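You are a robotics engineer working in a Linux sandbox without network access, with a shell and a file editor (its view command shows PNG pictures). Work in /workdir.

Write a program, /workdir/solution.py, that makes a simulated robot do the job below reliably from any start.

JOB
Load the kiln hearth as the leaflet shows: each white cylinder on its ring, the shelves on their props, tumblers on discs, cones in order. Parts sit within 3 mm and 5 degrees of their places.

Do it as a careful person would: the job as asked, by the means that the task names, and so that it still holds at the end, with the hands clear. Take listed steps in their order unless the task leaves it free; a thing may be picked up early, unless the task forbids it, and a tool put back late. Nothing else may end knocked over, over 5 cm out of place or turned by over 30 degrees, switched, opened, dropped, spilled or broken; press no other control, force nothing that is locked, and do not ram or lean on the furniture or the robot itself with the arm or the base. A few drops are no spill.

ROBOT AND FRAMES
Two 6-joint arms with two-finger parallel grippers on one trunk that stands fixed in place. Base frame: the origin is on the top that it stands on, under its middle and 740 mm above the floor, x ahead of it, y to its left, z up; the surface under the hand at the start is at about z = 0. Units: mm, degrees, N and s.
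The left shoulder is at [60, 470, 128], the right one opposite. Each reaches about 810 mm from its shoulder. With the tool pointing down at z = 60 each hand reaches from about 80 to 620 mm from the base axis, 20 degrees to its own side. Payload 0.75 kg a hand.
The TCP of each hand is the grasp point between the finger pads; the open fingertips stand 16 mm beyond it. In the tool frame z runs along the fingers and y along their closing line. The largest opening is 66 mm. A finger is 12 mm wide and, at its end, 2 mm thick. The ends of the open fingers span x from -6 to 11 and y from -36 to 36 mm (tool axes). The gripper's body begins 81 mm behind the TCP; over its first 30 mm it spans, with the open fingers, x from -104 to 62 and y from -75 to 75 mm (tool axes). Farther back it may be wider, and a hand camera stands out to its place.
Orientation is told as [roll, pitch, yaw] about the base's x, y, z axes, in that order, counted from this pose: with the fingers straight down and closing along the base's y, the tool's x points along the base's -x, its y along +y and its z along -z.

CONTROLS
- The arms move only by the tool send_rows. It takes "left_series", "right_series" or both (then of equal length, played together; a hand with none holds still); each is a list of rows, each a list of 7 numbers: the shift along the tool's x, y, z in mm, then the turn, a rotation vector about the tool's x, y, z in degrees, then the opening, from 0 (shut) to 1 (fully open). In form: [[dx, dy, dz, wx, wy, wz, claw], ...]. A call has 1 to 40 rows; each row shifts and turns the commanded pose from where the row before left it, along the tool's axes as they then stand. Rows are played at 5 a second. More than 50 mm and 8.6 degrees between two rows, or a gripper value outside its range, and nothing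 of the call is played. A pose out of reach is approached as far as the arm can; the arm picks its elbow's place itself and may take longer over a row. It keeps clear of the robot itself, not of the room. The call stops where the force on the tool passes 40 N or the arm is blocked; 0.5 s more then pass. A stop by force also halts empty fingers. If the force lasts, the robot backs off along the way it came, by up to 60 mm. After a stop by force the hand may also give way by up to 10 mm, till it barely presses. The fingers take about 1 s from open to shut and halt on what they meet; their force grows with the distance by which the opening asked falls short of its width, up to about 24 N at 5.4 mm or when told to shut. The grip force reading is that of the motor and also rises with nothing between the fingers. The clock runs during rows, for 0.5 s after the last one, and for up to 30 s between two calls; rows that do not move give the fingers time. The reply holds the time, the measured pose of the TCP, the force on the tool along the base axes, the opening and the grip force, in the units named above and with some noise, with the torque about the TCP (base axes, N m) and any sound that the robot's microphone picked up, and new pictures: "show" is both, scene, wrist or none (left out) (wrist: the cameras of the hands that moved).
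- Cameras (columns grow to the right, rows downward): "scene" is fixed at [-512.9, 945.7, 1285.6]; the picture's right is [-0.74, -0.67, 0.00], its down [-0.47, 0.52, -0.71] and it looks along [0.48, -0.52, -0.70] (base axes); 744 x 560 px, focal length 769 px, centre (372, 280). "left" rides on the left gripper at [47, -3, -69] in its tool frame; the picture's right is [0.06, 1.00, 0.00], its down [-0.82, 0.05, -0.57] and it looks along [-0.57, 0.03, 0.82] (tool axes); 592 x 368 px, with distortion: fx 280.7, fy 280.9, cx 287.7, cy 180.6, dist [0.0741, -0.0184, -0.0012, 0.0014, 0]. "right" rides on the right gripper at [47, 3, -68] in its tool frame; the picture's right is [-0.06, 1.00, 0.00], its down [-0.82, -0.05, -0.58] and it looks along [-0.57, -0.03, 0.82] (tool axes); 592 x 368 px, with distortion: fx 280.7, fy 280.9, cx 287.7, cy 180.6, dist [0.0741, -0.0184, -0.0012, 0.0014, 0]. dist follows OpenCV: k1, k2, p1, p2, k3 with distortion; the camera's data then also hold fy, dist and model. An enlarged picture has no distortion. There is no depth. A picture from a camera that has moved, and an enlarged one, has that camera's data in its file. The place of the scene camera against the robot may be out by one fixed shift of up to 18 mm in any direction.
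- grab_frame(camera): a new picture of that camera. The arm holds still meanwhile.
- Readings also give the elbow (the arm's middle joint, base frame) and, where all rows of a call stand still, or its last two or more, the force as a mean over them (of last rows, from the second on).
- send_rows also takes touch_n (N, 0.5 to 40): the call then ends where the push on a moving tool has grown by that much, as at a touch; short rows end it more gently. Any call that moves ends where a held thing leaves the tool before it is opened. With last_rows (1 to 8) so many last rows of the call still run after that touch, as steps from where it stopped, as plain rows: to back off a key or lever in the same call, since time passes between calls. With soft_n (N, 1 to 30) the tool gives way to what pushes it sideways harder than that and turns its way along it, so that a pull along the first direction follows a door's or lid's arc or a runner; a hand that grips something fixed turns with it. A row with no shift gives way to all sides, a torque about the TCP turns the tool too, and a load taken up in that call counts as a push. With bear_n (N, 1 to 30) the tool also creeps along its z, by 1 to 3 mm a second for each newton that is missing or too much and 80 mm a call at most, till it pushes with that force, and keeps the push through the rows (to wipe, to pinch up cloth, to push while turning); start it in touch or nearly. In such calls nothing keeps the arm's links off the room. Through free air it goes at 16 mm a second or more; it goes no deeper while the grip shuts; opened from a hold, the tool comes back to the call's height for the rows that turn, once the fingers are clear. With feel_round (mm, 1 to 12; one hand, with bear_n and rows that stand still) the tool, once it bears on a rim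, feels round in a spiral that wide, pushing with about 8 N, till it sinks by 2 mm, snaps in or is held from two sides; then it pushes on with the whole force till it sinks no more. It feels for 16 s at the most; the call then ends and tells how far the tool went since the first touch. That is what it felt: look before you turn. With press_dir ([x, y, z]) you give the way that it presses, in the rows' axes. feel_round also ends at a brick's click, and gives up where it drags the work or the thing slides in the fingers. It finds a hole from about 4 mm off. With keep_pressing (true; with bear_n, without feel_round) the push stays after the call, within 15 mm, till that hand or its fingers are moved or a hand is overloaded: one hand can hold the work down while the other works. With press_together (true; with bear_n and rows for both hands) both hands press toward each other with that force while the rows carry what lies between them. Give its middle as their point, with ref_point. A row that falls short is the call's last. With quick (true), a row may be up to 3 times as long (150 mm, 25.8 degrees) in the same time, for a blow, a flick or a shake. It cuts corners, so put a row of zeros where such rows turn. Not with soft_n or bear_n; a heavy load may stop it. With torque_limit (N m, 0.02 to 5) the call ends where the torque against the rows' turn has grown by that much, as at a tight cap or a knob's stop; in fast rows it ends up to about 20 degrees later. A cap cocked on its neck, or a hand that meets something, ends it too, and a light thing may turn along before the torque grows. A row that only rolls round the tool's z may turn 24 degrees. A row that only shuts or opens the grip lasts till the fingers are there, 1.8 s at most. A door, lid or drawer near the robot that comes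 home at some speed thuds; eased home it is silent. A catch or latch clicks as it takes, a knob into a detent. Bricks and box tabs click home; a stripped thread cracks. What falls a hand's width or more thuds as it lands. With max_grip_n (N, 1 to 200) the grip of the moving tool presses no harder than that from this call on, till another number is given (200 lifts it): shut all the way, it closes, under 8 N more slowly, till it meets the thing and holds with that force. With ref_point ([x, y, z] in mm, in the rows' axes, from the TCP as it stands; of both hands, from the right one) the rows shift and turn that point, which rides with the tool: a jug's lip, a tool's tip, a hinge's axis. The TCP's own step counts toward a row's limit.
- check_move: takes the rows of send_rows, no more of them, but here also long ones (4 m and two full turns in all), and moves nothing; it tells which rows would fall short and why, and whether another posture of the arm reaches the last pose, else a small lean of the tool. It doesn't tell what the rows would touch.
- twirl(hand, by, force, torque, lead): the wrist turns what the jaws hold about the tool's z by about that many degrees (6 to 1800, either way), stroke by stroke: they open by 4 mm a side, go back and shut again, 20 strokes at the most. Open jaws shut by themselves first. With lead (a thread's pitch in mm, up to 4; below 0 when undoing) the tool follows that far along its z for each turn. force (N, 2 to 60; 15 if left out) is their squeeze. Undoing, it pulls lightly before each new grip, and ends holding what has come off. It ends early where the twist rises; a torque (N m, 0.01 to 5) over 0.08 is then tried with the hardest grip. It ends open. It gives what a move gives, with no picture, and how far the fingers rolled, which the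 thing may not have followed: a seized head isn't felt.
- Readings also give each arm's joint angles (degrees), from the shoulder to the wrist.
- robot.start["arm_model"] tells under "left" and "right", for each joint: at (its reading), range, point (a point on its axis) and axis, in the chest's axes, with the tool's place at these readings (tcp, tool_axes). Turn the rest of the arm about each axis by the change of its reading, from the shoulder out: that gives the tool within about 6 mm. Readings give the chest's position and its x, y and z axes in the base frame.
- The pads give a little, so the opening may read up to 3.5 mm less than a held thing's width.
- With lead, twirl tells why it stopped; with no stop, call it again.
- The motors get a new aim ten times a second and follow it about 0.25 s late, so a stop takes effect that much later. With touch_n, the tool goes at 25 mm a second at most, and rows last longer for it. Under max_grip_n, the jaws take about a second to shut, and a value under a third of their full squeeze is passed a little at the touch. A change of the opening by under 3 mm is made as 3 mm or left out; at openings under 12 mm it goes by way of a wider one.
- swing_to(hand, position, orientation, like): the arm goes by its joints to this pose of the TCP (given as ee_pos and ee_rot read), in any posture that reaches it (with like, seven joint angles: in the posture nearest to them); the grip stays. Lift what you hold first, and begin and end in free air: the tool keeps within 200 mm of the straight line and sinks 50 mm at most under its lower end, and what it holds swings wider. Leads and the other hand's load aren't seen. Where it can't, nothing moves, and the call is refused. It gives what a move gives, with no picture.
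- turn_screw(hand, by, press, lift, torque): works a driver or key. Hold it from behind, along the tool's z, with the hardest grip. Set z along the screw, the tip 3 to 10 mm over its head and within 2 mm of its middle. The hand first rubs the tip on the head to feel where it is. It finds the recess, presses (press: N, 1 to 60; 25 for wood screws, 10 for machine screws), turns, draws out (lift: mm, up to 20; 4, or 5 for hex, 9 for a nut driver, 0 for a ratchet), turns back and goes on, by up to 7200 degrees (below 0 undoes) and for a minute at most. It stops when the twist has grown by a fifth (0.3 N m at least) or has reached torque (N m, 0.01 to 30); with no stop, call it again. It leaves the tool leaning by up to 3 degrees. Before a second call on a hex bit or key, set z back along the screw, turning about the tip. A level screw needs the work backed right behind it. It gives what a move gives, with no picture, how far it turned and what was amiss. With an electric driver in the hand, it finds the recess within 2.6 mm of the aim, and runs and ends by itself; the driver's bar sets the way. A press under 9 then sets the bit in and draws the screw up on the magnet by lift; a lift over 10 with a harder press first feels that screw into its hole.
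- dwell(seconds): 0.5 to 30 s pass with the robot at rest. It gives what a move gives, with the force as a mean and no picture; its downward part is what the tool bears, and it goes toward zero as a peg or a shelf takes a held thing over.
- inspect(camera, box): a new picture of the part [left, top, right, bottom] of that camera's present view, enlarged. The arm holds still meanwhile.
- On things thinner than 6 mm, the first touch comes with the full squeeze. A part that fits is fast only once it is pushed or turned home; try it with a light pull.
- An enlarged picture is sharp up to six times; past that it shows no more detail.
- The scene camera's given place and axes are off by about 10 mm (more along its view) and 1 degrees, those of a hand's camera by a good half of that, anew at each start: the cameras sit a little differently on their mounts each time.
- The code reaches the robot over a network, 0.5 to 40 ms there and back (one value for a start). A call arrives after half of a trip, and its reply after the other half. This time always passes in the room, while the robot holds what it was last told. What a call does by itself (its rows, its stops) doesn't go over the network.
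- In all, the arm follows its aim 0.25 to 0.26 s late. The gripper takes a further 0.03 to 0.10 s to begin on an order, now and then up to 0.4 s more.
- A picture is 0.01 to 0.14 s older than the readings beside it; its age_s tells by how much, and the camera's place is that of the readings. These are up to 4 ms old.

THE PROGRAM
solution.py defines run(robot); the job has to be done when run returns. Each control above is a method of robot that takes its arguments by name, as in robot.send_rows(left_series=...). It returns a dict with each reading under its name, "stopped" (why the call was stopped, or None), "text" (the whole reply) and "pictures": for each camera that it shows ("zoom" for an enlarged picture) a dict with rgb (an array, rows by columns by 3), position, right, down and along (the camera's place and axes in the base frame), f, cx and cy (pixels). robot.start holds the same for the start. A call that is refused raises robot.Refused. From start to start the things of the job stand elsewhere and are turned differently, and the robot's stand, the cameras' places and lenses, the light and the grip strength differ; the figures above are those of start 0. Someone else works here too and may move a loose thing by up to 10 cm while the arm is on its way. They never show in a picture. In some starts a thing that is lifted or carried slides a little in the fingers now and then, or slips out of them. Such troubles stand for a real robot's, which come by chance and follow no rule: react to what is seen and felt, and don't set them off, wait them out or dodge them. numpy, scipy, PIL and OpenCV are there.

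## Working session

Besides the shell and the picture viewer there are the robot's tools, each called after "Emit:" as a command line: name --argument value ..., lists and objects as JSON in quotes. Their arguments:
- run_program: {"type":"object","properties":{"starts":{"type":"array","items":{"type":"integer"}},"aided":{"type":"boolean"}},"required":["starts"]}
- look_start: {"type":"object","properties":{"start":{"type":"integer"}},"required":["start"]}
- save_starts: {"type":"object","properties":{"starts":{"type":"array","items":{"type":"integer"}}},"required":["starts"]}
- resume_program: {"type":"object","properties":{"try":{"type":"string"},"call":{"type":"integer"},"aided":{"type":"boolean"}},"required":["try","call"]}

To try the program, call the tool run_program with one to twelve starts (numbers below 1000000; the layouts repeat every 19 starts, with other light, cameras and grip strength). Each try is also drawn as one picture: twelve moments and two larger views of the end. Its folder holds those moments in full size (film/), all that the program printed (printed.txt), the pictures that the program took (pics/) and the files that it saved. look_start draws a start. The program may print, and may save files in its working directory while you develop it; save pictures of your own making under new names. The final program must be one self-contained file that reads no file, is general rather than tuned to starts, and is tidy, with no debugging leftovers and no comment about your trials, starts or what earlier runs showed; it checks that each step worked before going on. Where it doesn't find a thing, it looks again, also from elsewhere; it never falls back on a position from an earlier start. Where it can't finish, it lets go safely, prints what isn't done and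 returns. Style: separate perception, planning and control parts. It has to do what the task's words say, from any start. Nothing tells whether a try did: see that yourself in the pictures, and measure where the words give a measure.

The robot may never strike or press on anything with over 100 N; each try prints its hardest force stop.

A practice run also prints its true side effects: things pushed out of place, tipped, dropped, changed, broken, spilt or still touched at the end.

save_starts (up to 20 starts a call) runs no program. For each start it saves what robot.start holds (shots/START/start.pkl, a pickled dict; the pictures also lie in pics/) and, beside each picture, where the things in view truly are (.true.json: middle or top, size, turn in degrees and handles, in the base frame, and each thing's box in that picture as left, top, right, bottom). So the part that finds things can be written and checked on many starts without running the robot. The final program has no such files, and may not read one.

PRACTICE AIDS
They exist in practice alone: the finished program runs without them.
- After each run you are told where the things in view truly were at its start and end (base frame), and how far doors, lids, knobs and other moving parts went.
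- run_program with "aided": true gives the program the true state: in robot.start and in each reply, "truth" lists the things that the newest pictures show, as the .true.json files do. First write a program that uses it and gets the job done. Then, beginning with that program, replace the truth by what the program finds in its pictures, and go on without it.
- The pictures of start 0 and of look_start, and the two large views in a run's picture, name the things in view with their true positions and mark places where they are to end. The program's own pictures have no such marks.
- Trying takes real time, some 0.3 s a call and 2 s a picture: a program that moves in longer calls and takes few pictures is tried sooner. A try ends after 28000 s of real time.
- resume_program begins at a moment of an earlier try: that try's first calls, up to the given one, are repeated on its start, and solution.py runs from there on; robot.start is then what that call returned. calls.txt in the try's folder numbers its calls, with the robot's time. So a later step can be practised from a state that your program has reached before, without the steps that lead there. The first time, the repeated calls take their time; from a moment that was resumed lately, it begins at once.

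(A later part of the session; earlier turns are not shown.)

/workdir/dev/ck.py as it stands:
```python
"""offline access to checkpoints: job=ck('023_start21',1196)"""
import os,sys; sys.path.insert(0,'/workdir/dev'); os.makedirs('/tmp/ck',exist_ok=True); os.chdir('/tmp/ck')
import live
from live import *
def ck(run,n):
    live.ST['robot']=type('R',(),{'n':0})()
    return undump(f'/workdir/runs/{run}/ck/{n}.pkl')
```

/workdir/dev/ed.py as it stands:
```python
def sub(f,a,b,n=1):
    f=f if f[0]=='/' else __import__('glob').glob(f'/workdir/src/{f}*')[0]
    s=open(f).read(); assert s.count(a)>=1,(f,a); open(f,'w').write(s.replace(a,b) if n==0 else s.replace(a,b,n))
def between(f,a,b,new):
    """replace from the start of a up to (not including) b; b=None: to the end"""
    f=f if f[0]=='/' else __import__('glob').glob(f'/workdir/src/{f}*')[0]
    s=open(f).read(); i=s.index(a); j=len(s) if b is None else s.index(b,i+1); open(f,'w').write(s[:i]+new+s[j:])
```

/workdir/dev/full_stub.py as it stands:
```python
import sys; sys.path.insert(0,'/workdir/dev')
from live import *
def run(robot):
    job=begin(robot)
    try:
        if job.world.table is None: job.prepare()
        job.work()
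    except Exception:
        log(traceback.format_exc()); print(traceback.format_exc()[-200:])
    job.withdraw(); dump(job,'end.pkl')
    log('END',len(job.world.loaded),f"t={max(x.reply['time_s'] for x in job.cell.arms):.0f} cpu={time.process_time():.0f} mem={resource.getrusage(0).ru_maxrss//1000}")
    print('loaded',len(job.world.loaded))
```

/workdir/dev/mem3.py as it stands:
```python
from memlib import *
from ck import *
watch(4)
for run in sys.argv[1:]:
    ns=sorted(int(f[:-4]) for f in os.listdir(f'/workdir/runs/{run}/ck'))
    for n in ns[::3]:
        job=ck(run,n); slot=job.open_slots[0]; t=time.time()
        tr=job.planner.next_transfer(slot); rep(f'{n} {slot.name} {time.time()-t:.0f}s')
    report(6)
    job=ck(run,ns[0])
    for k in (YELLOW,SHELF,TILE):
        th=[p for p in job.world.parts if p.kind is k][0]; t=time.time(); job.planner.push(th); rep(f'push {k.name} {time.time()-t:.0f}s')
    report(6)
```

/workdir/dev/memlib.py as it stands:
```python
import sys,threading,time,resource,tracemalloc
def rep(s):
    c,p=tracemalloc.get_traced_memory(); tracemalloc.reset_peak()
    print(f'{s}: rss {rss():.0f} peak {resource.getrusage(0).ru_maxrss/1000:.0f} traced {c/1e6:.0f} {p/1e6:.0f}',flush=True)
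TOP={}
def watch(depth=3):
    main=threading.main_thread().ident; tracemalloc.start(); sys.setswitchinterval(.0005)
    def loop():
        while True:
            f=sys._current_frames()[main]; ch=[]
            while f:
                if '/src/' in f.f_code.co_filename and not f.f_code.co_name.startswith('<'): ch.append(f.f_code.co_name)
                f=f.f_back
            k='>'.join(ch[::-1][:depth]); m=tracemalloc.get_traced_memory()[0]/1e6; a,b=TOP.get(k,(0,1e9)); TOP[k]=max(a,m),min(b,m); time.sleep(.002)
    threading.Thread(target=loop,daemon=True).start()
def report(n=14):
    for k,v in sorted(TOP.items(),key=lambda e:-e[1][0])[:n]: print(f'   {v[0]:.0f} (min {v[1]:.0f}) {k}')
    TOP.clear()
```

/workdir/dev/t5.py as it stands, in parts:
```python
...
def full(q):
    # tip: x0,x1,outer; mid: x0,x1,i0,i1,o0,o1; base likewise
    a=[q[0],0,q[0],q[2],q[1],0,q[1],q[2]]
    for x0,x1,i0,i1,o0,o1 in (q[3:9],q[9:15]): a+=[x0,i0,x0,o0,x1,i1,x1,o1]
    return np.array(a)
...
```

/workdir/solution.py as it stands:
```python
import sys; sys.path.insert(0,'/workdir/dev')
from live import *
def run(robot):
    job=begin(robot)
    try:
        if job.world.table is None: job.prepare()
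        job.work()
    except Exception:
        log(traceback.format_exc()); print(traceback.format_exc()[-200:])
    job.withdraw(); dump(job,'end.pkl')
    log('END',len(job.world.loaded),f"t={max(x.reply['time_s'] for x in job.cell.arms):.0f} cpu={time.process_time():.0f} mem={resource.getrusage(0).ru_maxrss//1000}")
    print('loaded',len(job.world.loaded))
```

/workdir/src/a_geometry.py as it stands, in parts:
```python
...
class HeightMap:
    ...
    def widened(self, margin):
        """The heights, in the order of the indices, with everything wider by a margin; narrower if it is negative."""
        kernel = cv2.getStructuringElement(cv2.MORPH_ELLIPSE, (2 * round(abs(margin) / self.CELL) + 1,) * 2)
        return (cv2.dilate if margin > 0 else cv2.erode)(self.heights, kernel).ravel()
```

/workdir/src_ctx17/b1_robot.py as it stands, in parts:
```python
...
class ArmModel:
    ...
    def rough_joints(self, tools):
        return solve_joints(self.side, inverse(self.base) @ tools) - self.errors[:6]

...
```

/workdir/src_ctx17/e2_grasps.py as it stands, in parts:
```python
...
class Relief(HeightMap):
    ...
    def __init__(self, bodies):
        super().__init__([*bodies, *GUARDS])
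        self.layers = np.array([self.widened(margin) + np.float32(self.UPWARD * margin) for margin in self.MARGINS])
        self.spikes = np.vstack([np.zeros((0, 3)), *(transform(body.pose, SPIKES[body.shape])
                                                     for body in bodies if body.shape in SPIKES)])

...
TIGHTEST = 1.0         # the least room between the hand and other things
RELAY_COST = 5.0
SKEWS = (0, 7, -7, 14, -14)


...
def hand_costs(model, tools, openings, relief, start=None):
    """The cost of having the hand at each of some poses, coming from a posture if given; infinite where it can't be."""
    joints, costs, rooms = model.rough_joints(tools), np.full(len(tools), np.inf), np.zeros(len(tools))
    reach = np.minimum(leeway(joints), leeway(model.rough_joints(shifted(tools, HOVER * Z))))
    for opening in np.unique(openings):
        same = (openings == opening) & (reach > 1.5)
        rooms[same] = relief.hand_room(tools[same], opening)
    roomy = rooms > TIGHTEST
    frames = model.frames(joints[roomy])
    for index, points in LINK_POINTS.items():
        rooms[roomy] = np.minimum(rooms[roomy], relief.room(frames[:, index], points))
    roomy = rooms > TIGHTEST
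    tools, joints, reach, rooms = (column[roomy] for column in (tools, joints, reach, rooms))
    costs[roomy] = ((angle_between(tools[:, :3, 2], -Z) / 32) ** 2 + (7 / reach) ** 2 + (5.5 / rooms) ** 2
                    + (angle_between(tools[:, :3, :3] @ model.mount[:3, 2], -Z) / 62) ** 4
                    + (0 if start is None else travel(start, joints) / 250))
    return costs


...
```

```bash
cd /workdir/dev; grep -n "\.layers\|\.room(\|hand_room(" ../src/*.py | cut -c1-170; python - <<'EOF'
from ed import *
sub('e2','''self.layers = np.array([self.widened(margin) + np.float32(self.UPWARD * margin) for margin in self.MARGINS])''','''self.layers = [self.widened(margin) + np.float32(self.UPWARD * margin) for margin in self.MARGINS]''')
sub('e2','''    joints, costs, rooms = model.rough_joints(tools), np.full(len(tools), np.inf), np.zeros(len(tools))
''','''    if len(tools) > BATCH:
        openings = np.broadcast_to(openings, len(tools))
        return np.concatenate([hand_costs(model, tools[i:i + BATCH], openings[i:i + BATCH], relief, start)
                               for i in range(0, len(tools), BATCH)])
    joints, costs, rooms = model.rough_joints(tools), np.full(len(tools), np.inf), np.zeros(len(tools))
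''')
sub('e2','''RELAY_COST = 5.0
''','''RELAY_COST = 5.0
BATCH = 1000           # poses of the hand that are judged at once
''')
EOF
timeout 570 python mem3.py 055_start366
```

```text
../src/e2_grasps.py:15:        self.layers = np.array([self.widened(margin) + np.float32(self.UPWARD * margin) for margin in self.MARGINS])
../src/e2_grasps.py:26:            gaps = np.array([(placed[..., 2] - layer[cells]).min(1) for layer in self.layers])
../src/e2_grasps.py:31:    def hand_room(self, tools, opening):
../src/e2_grasps.py:33:        rooms = self.room(tools, hand_points([opening])[0])
../src/e2_grasps.py:182:        rooms[same] = relief.hand_room(tools[same], opening)
../src/e2_grasps.py:186:        rooms[roomy] = np.minimum(rooms[roomy], relief.room(frames[:, index], points))
../src/e3_transfers.py:59:    return poses[(relief.room(shifted(poses, 5 * Z), kind.shape.solids[0].surface) > 11)
../src/g3_handling.py:68:        if Relief(self.others).hand_room((thing.pose @ grip)[None], self.opening)[0] < 0.6 * TIGHTEST:
121 narrow cylinder 5s: rss 124 peak 167 traced 0 57
221 medium cylinder 0s: rss 128 peak 167 traced 0 37
341 rear left prop 2s: rss 135 peak 167 traced 0 46
432 front left prop 0s: rss 117 peak 167 traced 0 27
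574 left disc 0s: rss 117 peak 167 traced 0 30
706 blue tumbler 0s: rss 135 peak 167 traced 0 46
814 tile 0s: rss 117 peak 167 traced 0 27
953 purple cone 0s: rss 117 peak 167 traced 0 27
1054 purple cone 0s: rss 117 peak 167 traced 0 27
1139 purple cone 3s: rss 117 peak 167 traced 1 55
1257 plaque 0s: rss 117 peak 167 traced 1 27
   57 (min 23) next_transfer>with_clearing>transfer>costs_at
   56 (min 23) next_transfer>transfer>costs_at>station_costs
   46 (min 23) next_transfer>transfer>pick_costs>station_costs
   37 (min 25) next_transfer>transfer>relay_poses>free_spots
   34 (min 23) next_transfer>with_clearing>transfer>relay_poses
   30 (min 23) next_transfer>with_clearing>transfer>pick_costs
push yellow cone 12s: rss 208 peak 241 traced 1 100
push shelf 3s: rss 220 peak 241 traced 1 76
push tile 7s: rss 217 peak 247 traced 1 99
   100 (min 49) push>hand_costs>hand_costs>hand_room
   92 (min 48) push>push_outcomes>station_costs
   84 (min 48) push
   82 (min 47) push>shifted
   81 (min 50) push>hand_costs>hand_costs>room
   81 (min 49) push>hand_costs>hand_costs>frames
```

```bash
cd /workdir; cat src/f1_arm.py src/g3_handling.py
```

```text
# ======================================================================================================
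# Control: one arm
# ======================================================================================================

class Trouble(Exception):
    """A step did not go as planned."""


class Lost(Trouble):
    """A part is not where it should be; it is likely near a spot."""

    def __init__(self, message, near):
        super().__init__(message)
        self.near = near


class Shifted(Trouble):
    """The hearth is not where it should be."""


def read_tool(reply, hand):
    rotation = Rotation.from_euler("xyz", reply[f"{hand}_ee_rot"], degrees=True).as_matrix()
    return make_pose(rotation @ np.diag([-1.0, 1.0, -1.0]), reply[f"{hand}_ee_pos"])


def rows_between(start, end):
    """Shifts and turns, along the tool's axes and within a row's limits, that lead from one pose to another."""
    twist = twist_between(start, end)
    count = int(max(np.linalg.norm(twist[:3]) / 48, np.linalg.norm(twist[3:]) / 8.3)) + 1
    poses = [blend(start, end, i / count) for i in range(count + 1)]
    steps = [inverse(a) @ b for a, b in zip(poses, poses[1:])]
    return [[*step[:3, 3].tolist(), *turn_vector(step[:3, :3]).tolist()] for step in steps]


class Arm:
    """An arm's readings and motions.

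    Each joint sags under its command and stops short of it by its friction. So the command leads by the sag
    and, while the joint is to turn, by the friction's band. Both are learnt from every free motion.
    """

    BAND = np.array([0.1, 0.9, 0.4, 0.07, 0.1, 0.1])
    NEGLIGIBLE = np.array([0.05, 0.08, 0.12, 0.08, 0.08, 0.2])

    def __init__(self, robot, hand):
        self.robot, self.hand, self.side = robot, hand, SIDES[hand]
        self.command = read_tool(robot.start, hand)
        mount = inverse(self.command) @ camera_pose(robot.start["pictures"][hand])
        drawn = CAMERA_PLACE * [1, self.side, 1]
        if np.linalg.norm(mount[:3, 3] - drawn) < 3:   # the difference is only the reading's error
            mount[:3, 3] = drawn
        self.model = ArmModel(self.side, mount)
        self.sag, self.band = np.array([0, -1.0, -0.35, 0, -0.1, 0]), self.BAND
        self.asked_opening, self.bias = WIDEST, np.zeros(6)
        self.note(robot.start)

    def note_camera(self, picture):
        """The camera's pose is the finer reading; the tool's readings are made to agree with it."""
        tool = camera_pose(picture) @ inverse(self.model.given_mount)
        self.bias = twist_between(read_tool(self.reply, self.hand), tool)
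        self.note(self.reply)

    def note(self, reply):
        tool = read_tool(reply, self.hand)
        self.joints = solve_joints(self.side, motion(self.bias, tool[:3, 3]) @ tool)
        if np.isnan(self.joints).any():   # the arm is stretched so far that the pose tells its angles poorly
            self.joints = np.delete(reply[f"{self.hand}_joint angles"], 2)
        self.opening = reply[f"{self.hand}_finger_gap"]
        self.force = np.array(reply[f"{self.hand}_wrist_force"])  # dev
        self.reply = reply

    @property
    def tool(self):
        return self.model.tool(self.joints)

    @property
    def holding(self):
        return self.asked_opening == 0 and self.opening > 1.5

    def bodies(self):
        return arm_bodies(self.model.frames(self.joints), self.opening)

    def send(self, rows):
        """Play rows; after a stop the command is where the tool stands."""
        for first in range(0, len(rows), 40):
            series = [[*row, self.asked_opening / WIDEST] for row in rows[first:first + 40]]
            try:
                reply = self.robot.send_rows(**{f"{self.hand}_series": series}, show="none")
            except self.robot.Refused as refusal:
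                self.anchor()
                raise Trouble(f"the {self.hand} arm refused a motion") from refusal
            self.note(reply)
            if reply["stopped"] or "short" in reply["text"]:
                self.command = read_tool(reply, self.hand)
                log("STOP", reply["text"])  # dev
                raise Trouble(f"the {self.hand} arm stopped: {reply['stopped'] or 'a row fell short'}")

    def play(self, waypoints, free=True):
        """Lead the joints through the waypoints, one for each row, and leave them at rest within their bands."""
        trail = np.vstack([[self.joints] * 3, waypoints])
        ways = np.clip((trail[3:] - trail[:-3]) / self.NEGLIGIBLE, -1, 1) ** 3
        leads = np.vstack([ways, ways[-1], np.zeros(6)]) * self.band + self.sag
        rows = []
        for command in link_frames(self.side, np.vstack([waypoints, [waypoints[-1]] * 2]) + leads)[:, 6]:
            rows += rows_between(self.command, command)
            self.command = command
        self.send(rows)
        trace(self, trail, ways, free)  # dev
        if free:
            short, far = waypoints[-1] - self.joints, np.abs(trail[-1] - trail[0]).max() > 12
            self.sag = self.sag + (0.9 if far else 0.45) * np.abs(ways[-1]) * short
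            self.band = np.clip(self.band + (not far) * 0.15 * ways[-1] * short, 0.5 * self.BAND, 1.6 * self.BAND)

    def follow(self, path, stride=40.0, free=True):
        """Go along a path of joint angles."""
        self.play(paced(self.side, np.vstack([self.joints, path]), stride), free)

    def glide(self, tool, stride=8.0, free=True):
        """Go in a straight line to a pose of the tool."""
        path = self.model.joints(straight_line(self.tool, tool))
        if np.isnan(path).any():
            raise Trouble(f"the {self.hand} arm can't reach that far")
        self.follow(path[1:], stride, free)

    def back_off(self, shift):
        """Go by a shift, or by as much of it as can be reached."""
        path = self.model.joints(straight_line(self.tool, shifted(self.tool, shift)))[1:]
        path = path[np.logical_and.accumulate(path[:, 2] > STRAIGHTEST)]
        if len(path):
            self.follow(path, 10.0, free=False)

    def settle(self, tool, within=0.6):
        """Bring the tool, which is already near, precisely to a pose; give up rather than push ever harder."""
        made_up = 0.0
        for _ in range(7):
            miss = np.linalg.norm(twist_between(self.tool, tool) * [1, 1, 0.7, 0.8, 0.8, 0.8])
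            if miss < within or made_up > 9:
                break
            self.glide(tool, 5.0)
            within, made_up = 1.12 * within, made_up + miss
        log(f"   settled after {_}", twist_between(tool, self.tool))  # dev

    def anchor(self):
        """Give the arm a command that is known exactly, where it stands."""
        position, orientation = (list(self.reply[f"{self.hand}_ee_{name}"]) for name in ("pos", "rot"))
        self.command = read_tool(self.reply, self.hand)
        with contextlib.suppress(self.robot.Refused):
            self.note(self.robot.swing_to(hand=self.hand, position=position, orientation=orientation,
                                          like=list(self.reply[f"{self.hand}_joint angles"])))

    def set_fingers(self, opening):
        """Open or shut the fingers while the arm holds still."""
        self.asked_opening = float(np.clip(opening, 0, WIDEST))
        self.send([[0.0] * 6] * 3)


# ======================================================================================================
# Control: picking and placing, guided by the cameras
# ======================================================================================================

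NUDGES = np.vstack([np.zeros((2, 3)), at_height(polygon(0.8, 3), 0)])   # of the aim, on each try at a recess
IN_HAND = (1.2, 0.3, 1.2, 0.5, 1.0, 0.7)   # the spread of a held part's pose, along the tool's axes


class Handler:
    """Carries out one transfer."""

    def __init__(self, cell, transfer, slot):
        self.cell, self.world, self.transfer, self.slot = cell, cell.world, transfer, slot
        self.arm, self.thing = transfer.arm, transfer.thing
        self.camera, self.calibrated = cell.cameras[self.arm], self.arm.model
        self.witness = cell.scene            # the camera that gives a second view of the placing
        self.width, self.opening = float(transfer.grasp.widths), float(transfer.grasp.openings)
        self.origin = self.thing.pose
        self.grip = self.first_grip = None   # the tool's pose in the frame of the part, while that is held
        self.mishap = None                   # where the tool was when trouble came

    @property
    def others(self):
        return self.world.bodies(self.thing)

    def lose(self, thing, why):
        self.world.forget(thing)
        raise Lost(f"the {thing.kind.name} {why}", thing.position)

    def check_surroundings(self, spot):
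        """Make sure that the loose parts round a spot are still where they were."""
        near = [other for other in self.world.loose
                if other is not self.thing and np.linalg.norm(other.position - spot) < 200]
        if near:
            points = np.vstack([other.corners for other in near])
            views = [self.camera.view(points, 1.1), self.cell.scene.view(points, 1.1)]
            for other in near:
                if not still_there(views, other, self.world.bodies(other)):
                    self.lose(other, "is no longer where it was")

    def sight_resting(self, views, reach):
        """Measure the part; as the level that it rests on is known, an error of height is the arm's."""
        arm, thing = self.arm, self.thing
        fit = fit_resting(views, thing, self.others, reach)
        found = part(thing.kind, fit.shift @ thing.pose)
        log(f"   sight {twist_between(thing.pose, found.pose)} sup {fit.support:.2f} ev {fit.evidence:.0f}"); snap("sight", views, [found], self.others)  # dev
        if fit.support < 0.4 and fit.expected > 25:
            self.lose(thing, "is not where it should be")
        thing.pose, thing.sure = seated(found), thing.sure or fit.support > 0.66
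        if np.linalg.norm(turn_vector(fit.shift[:3, :3])) > 30 and thing.kind.turns:
            raise Trouble(f"the {thing.kind.name} is turned otherwise than it seemed")
        arm.model = arm.model.moved(make_pose(position=thing.position - found.position))

    def close_up(self, padding=1.4):
        return [self.camera.view(self.thing.corners, padding)]

    def approach(self):
        """Bring the open fingers round the part; returns the grasp in the part's frame."""
        arm, thing, cell = self.arm, self.thing, self.cell
        grip = inverse(thing.pose) @ self.transfer.tool
        cell.make_way(arm)
        arm.asked_opening = self.opening
        cell.go(arm, arm.model.joints(lookout(arm.model, self.transfer.tool, self.opening, cell.obstacles(arm))))
        self.sight_resting(self.close_up(1.8), 8.0)
        self.check_surroundings(thing.position)
        if Relief(self.others).hand_room((thing.pose @ grip)[None], self.opening)[0] < 0.6 * TIGHTEST:
            raise Trouble(f"there is no room for that grasp on the {thing.kind.name}")
        up = way_out(thing.pose @ grip)
        arm.glide(shifted(thing.pose @ grip, HOVER * up), 20.0)
        self.sight_resting(self.close_up(), 4.0)
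        arm.settle(shifted(thing.pose @ grip, HOVER * up), 1.2)
        arm.glide(shifted(thing.pose @ grip, 4 * up), 10.0)
        self.sight_resting(self.close_up(), 3.0)
        arm.settle(shifted(thing.pose @ grip, 4 * up), 0.9)
        arm.glide(thing.pose @ grip, 3.0, free=False)
        log("   at grasp", twist_between(thing.pose @ grip, arm.tool))  # dev
        return grip

    def grasp(self):
        """Shut the fingers on the part, and measure where that has left it."""
        arm, thing, grip = self.arm, self.thing, self.approach()
        arm.set_fingers(0)
        log(f"   gap {arm.opening:.1f} of {self.width:.1f}", twist_between(thing.pose @ grip, arm.tool))  # dev
        if not arm.holding or not -4.5 < arm.opening - self.width < (4.0 if thing.kind in CONES else 1.5):
            raise Trouble(f"the fingers did not close squarely on the {thing.kind.name}")
        across, closing = arm.tool[:3, :2].T
        centring = closing * (closing @ twist_between(thing.pose @ grip, arm.tool)[:3])
        righting = motion(np.append(centring, across * self.transfer.skew), transform(arm.tool, PADS))
        centred = Body(thing.shape, righting @ thing.pose)
        views = self.close_up()
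        fit = register(views, [centred], centred.position, (0.7, 0.7, 0.3, 0.5, 0.5, 1.5), 1.5, self.others)
        log(f"   closed {twist_between(np.eye(4), inverse(arm.tool) @ fit.shift @ arm.tool, 9 * Z)} sup {fit.support:.2f} ev {fit.evidence:.0f}"); snap("closed", views, [Body(thing.shape, fit.shift @ centred.pose)], self.others)  # dev
        self.origin = thing.pose = fit.shift @ centred.pose
        self.grip = self.first_grip = inverse(thing.pose) @ arm.tool

    def push(self):
        """Push the part along with the fingertips, step by step and only while it yields."""
        arm, thing, shift = self.arm, self.thing, self.transfer.goal[:3, 3] - self.thing.position
        grip = self.approach()
        start = thing.pose @ grip
        for tool in straight_line(start, shifted(start, shift), 10.0)[1:]:
            arm.glide(tool, 4.0, free=False)
            log("   pushing", twist_between(tool, arm.tool)[:3], arm.force)  # dev
            if (tool - arm.tool)[:3, 3] @ unit(shift) > 5.5:
                break
        arm.back_off(-6 * unit(shift))
        thing.pose = shifted(thing.pose, (arm.tool - start)[:3, 3] * [1, 1, 0])
        self.lose(thing, "was pushed aside")

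    def raise_part(self):
        self.move_part(shifted(self.thing.pose, HOVER * Z), 9.0)
        self.arm.model = self.calibrated
        self.sight_held(self.close_up())

    def track(self):
        self.thing.pose = self.arm.tool @ inverse(self.grip)

    def move_part(self, pose, stride, within=None, free=True):
        """Take the held part in a straight line to a pose, and settle it there if a tolerance is given."""
        try:
            self.arm.glide(pose @ self.grip, stride, free)
            if within:
                self.arm.settle(pose @ self.grip, within)
        finally:
            self.track()

    def sight_held(self, views):
        arm, thing = self.arm, self.thing
        if not arm.holding:
            raise Trouble(f"the {thing.kind.name} slipped out")
        self.track()
        fit = fit_held(views, thing, arm.tool, self.first_grip, self.others)
        snap("held", views, [Body(thing.shape, fit.shift @ thing.pose)], self.others)  # dev
        self.adopt(fit)
        return fit

    def adopt(self, fit):
        """Take over a fit of the held part, if the pictures bear it out."""
        if fit.support > 0.4:
            self.thing.pose = fit.shift @ self.thing.pose
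            self.grip = inverse(self.thing.pose) @ self.arm.tool

    def look_over_load(self):
        """Views of the part from the hand and from afar, lined up with the load; and the arm's error's covariance."""
        arm, world, pivot = self.arm, self.world, transform(self.arm.tool, PADS)
        load, others = world.load, world.bodies(*world.load)
        near = [*self.close_up(), self.camera.view(np.vstack([body.corners for body in load]), 1.0)]
        place = part(self.thing.kind, world.target(self.slot))
        afar = [self.witness.view(np.vstack([self.thing.corners, place.corners]), 1.2)]
        fit = line_up(near, load, pivot, self.camera.DRIFT, 2.5, others)
        arm.model = arm.model.moved(inverse(fit.shift))
        check = line_up(afar, load, pivot, self.witness.DRIFT, 2.5, others)
        log(f"   drift {twist_between(np.eye(4), fit.shift, pivot)} sup {fit.support:.2f} ev {fit.evidence:.0f} scene {twist_between(np.eye(4), check.shift, pivot)[:3]} {check.support:.2f}/{check.evidence:.0f}"); snap("drift", [near[1], *afar], load, others)  # dev
        if max(fit.support, check.support) < 0.3 and fit.expected > 100:
            raise Shifted("the hearth is no longer where it was")
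        if self.slot.depth and self.slot.bases:   # a socket leaves so little play that its plaque is measured each time
            plaque = world.loaded[self.slot.bases[0]]
            found = register(near, [plaque], plaque.position, (1, 1, 0.1, 0.05, 0.05, 1), 3.0, world.bodies(plaque))
            log(f"   plaque {twist_between(np.eye(4), found.shift, plaque.position)} {found.support:.2f}/{found.evidence:.0f}")  # dev
            if found.support > 0.5:
                plaque.pose = found.shift @ plaque.pose
                line_up(afar, [plaque], pivot, (0.4, 0.4, 0.4, 0.02, 0.02, 0.02), 1.0, world.bodies(plaque))
        blank_edges([near[0], *afar], load, others, 0.8)
        return near[:1], afar, doubt(fit, self.camera.DRIFT)

    def sight_over_load(self):
        """Measure the held part against the load: with the hand's camera, and then what that leaves open from afar."""
        near, afar, spread = self.look_over_load()
        spread = spread + doubt(self.sight_held(near), tool_spread(self.arm.tool, IN_HAND))
        fit = fit_from_afar(afar, self.thing, transform(self.arm.tool, PADS), spread, self.others)
        log(f"   afar {twist_between(np.eye(4), fit.shift, fit.pivot)} {fit.support:.2f}/{fit.evidence:.0f}")  # dev
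        self.adopt(fit)

    def bring_above(self, goals):
        """Carry the part over the best of the goals; returns that goal and the height from which to let go."""
        arm, thing, relief = self.arm, self.thing, Relief(self.others)
        for _ in range(4):
            goal, drop = plan_placing(arm, thing, self.width, goals, relief)
            above = shifted(goal, HOVER * Z)
            if np.linalg.norm(twist_between(thing.pose, above)) < 10:
                return goal, drop
            self.cell.make_way(arm)
            self.cell.go(arm, arm.model.joints(above @ self.grip), thing)
            self.sight_held(self.close_up())
        raise Trouble(f"the {thing.kind.name} keeps moving in the fingers")

    def lower(self, pose, depth):
        """Bring the part down to a pose: without pressing on a level, and into a recess while it goes on sinking."""
        def height():
            return self.thing.position[2] - pose[2, 3]

        if not depth:
            self.move_part(shifted(pose, 0.007 * self.thing.shape.bounds[1] * Z), 3.0, free=False)
        before = np.inf
        while depth and 1.2 < height() < before - 0.7:
            before = height()
            self.move_part(shifted(pose, max(before - 4.5, -2.0) * Z), 3.0, free=False)

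    def has_arrived(self, pose, depth, slack):
        """Whether the held part is near enough to a pose to be let go."""
        across, height, angle = map(np.linalg.norm, np.split(twist_between(pose, self.thing.pose), [2, 3]))
        if depth:
            return angle < 3 * slack and across < 2 * slack and height < 0.4 * depth
        return angle < 3 * slack and across < slack and height < 3 * slack

    def set_down(self, pose, depth, slack):
        """Settle the part just over a pose and lower it; again, but for a socket, if friction has led it astray."""
        for growth in (1.0,) if depth == SOCKET_DEPTH else (1.0, 1.15, 1.3):
            self.move_part(shifted(pose, (depth + 2.8) * Z), 5.0, 0.6 * slack)
            above = twist_between(pose, self.thing.pose)  # dev
            if self.thing.position[2] - pose[2, 3] > depth + 5.3:   # something is in the way
                log("   in the way", above)  # dev
                break
            self.lower(pose, depth)
            log("   lowered", above[:3], twist_between(pose, self.thing.pose), self.arm.force)  # dev
            if self.has_arrived(pose, depth, growth * slack):
                break

    def aim(self, goal, final):
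        """Measure the held part; returns the goal, brought up to date."""
        if not final:
            self.sight_held(self.close_up())
            return goal
        self.sight_over_load()
        return nearest_symmetry(self.thing.kind, self.world.target(self.slot), goal)

    def place(self, goals, final):
        """Set the part down at one of the goals, let go once it is seen there, and see where it has come to rest."""
        depth, slack = (self.slot.depth, 0.9) if final else (0.0, 2.0)
        for attempt, nudge in enumerate(NUDGES):
            goal, drop = self.bring_above(goals)
            if not final:
                self.check_surroundings(goal[:3, 3])
            elif depth == SOCKET_DEPTH:
                self.witness = self.cell.post_watch(self.arm, self.thing, goal)
                log("   witness", self.witness.name)  # dev
            for height in (12, 5) if depth == SOCKET_DEPTH else (12,):
                self.move_part(shifted(self.aim(goal, final), (drop + depth + height) * Z), 10.0)
            goal = self.aim(goal, final)
            self.set_down(shifted(goal, drop * Z + nudge * (depth > 0)), depth, slack)
            goal = self.aim(goal, final)
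            log("   at goal", twist_between(shifted(goal, drop * Z), self.thing.pose))  # dev
            if self.has_arrived(shifted(goal, drop * Z), depth, slack * (1.9 + 0.3 * attempt)):
                return self.release(goal, final)
            self.lift()
        raise Trouble(f"the {self.thing.kind.name} does not go into its place")

    def straighten(self, goal):
        """Set a part right where it lies, with its riders in it."""
        self.set_down(self.aim(goal, True), 0.0, 0.7)
        self.release(goal, True)

    def release(self, goal, final):
        self.let_go(goal)
        self.sight_resting(sum(self.look_over_load()[:2], []) if final else self.close_up(), 5.0)

    def lift(self):
        self.arm.back_off(HOVER * Z)
        self.track()

    def let_go(self, goal):
        self.arm.set_fingers(self.opening)
        self.thing.pose, self.grip = goal, None
        self.arm.back_off(HOVER * way_out(self.arm.tool))

    def put_aside(self):
        """Get rid of the held part: on a free spot, or where it was taken, or else on whatever lies under it."""
        thing, relief = self.thing, Relief(self.others)
        self.lift()
        for downs in (thing.kind.rests[:1], thing.kind.rests, None):
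            goals = relay_poses(thing.kind, relief, self.world, thing.position, downs) if downs else self.origin[None]
            try:
                return self.place(goals, False)
            except Trouble as trouble:
                log("   put aside:", trouble)  # dev
                if self.grip is None:
                    raise
                if not self.arm.holding:
                    return self.recover()
        with contextlib.suppress(Trouble):
            self.arm.back_off(Z * (relief.height(thing.corners) - thing.corners[:, 2]).max())
        self.track()
        self.let_go(thing.pose)
        self.lose(thing, "had to be let go")

    def recover(self):
        """After trouble, leave the hand empty and clear of the part."""
        arm = self.arm
        if self.grip is not None and arm.holding and not self.world.riders(self.thing):
            return self.put_aside()
        if arm.holding:
            arm.set_fingers(self.opening)
        if self.grip is not None:
            self.track()
        arm.back_off(HOVER * way_out(arm.tool))
        if self.grip is not None:
            self.lose(self.thing, "slipped out")

    def run(self):
        try:
            if not self.width:
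                return self.push()
            self.grasp()
            if self.world.riders(self.thing):
                return self.straighten(self.transfer.goal)
            self.raise_part()
            self.place(self.transfer.goal[None], self.transfer.final)
        except Trouble as trouble:
            log("TROUBLE", trouble)  # dev
            self.mishap = self.arm.tool[:3, 3]
            self.recover()
            raise
        finally:
            self.arm.model = self.calibrated
            self.cell.make_way(self.arm)
```

```bash
cd /workdir; python dev/build.py | tail -5; cp solution.py solution_v056.py; cp dev/full_stub.py solution.py; cp -r src src_ctx17b; df -h /workdir | tail -1
(while true; do echo "$(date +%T) $(free -m | awk '/Mem/{print $3, $7}')"; sleep 20; done > /tmp/mem.log 2>&1 &) 
```

```text
3408 lines
long lines 0
/dev/vda        252G   16G   66G  19% /
```

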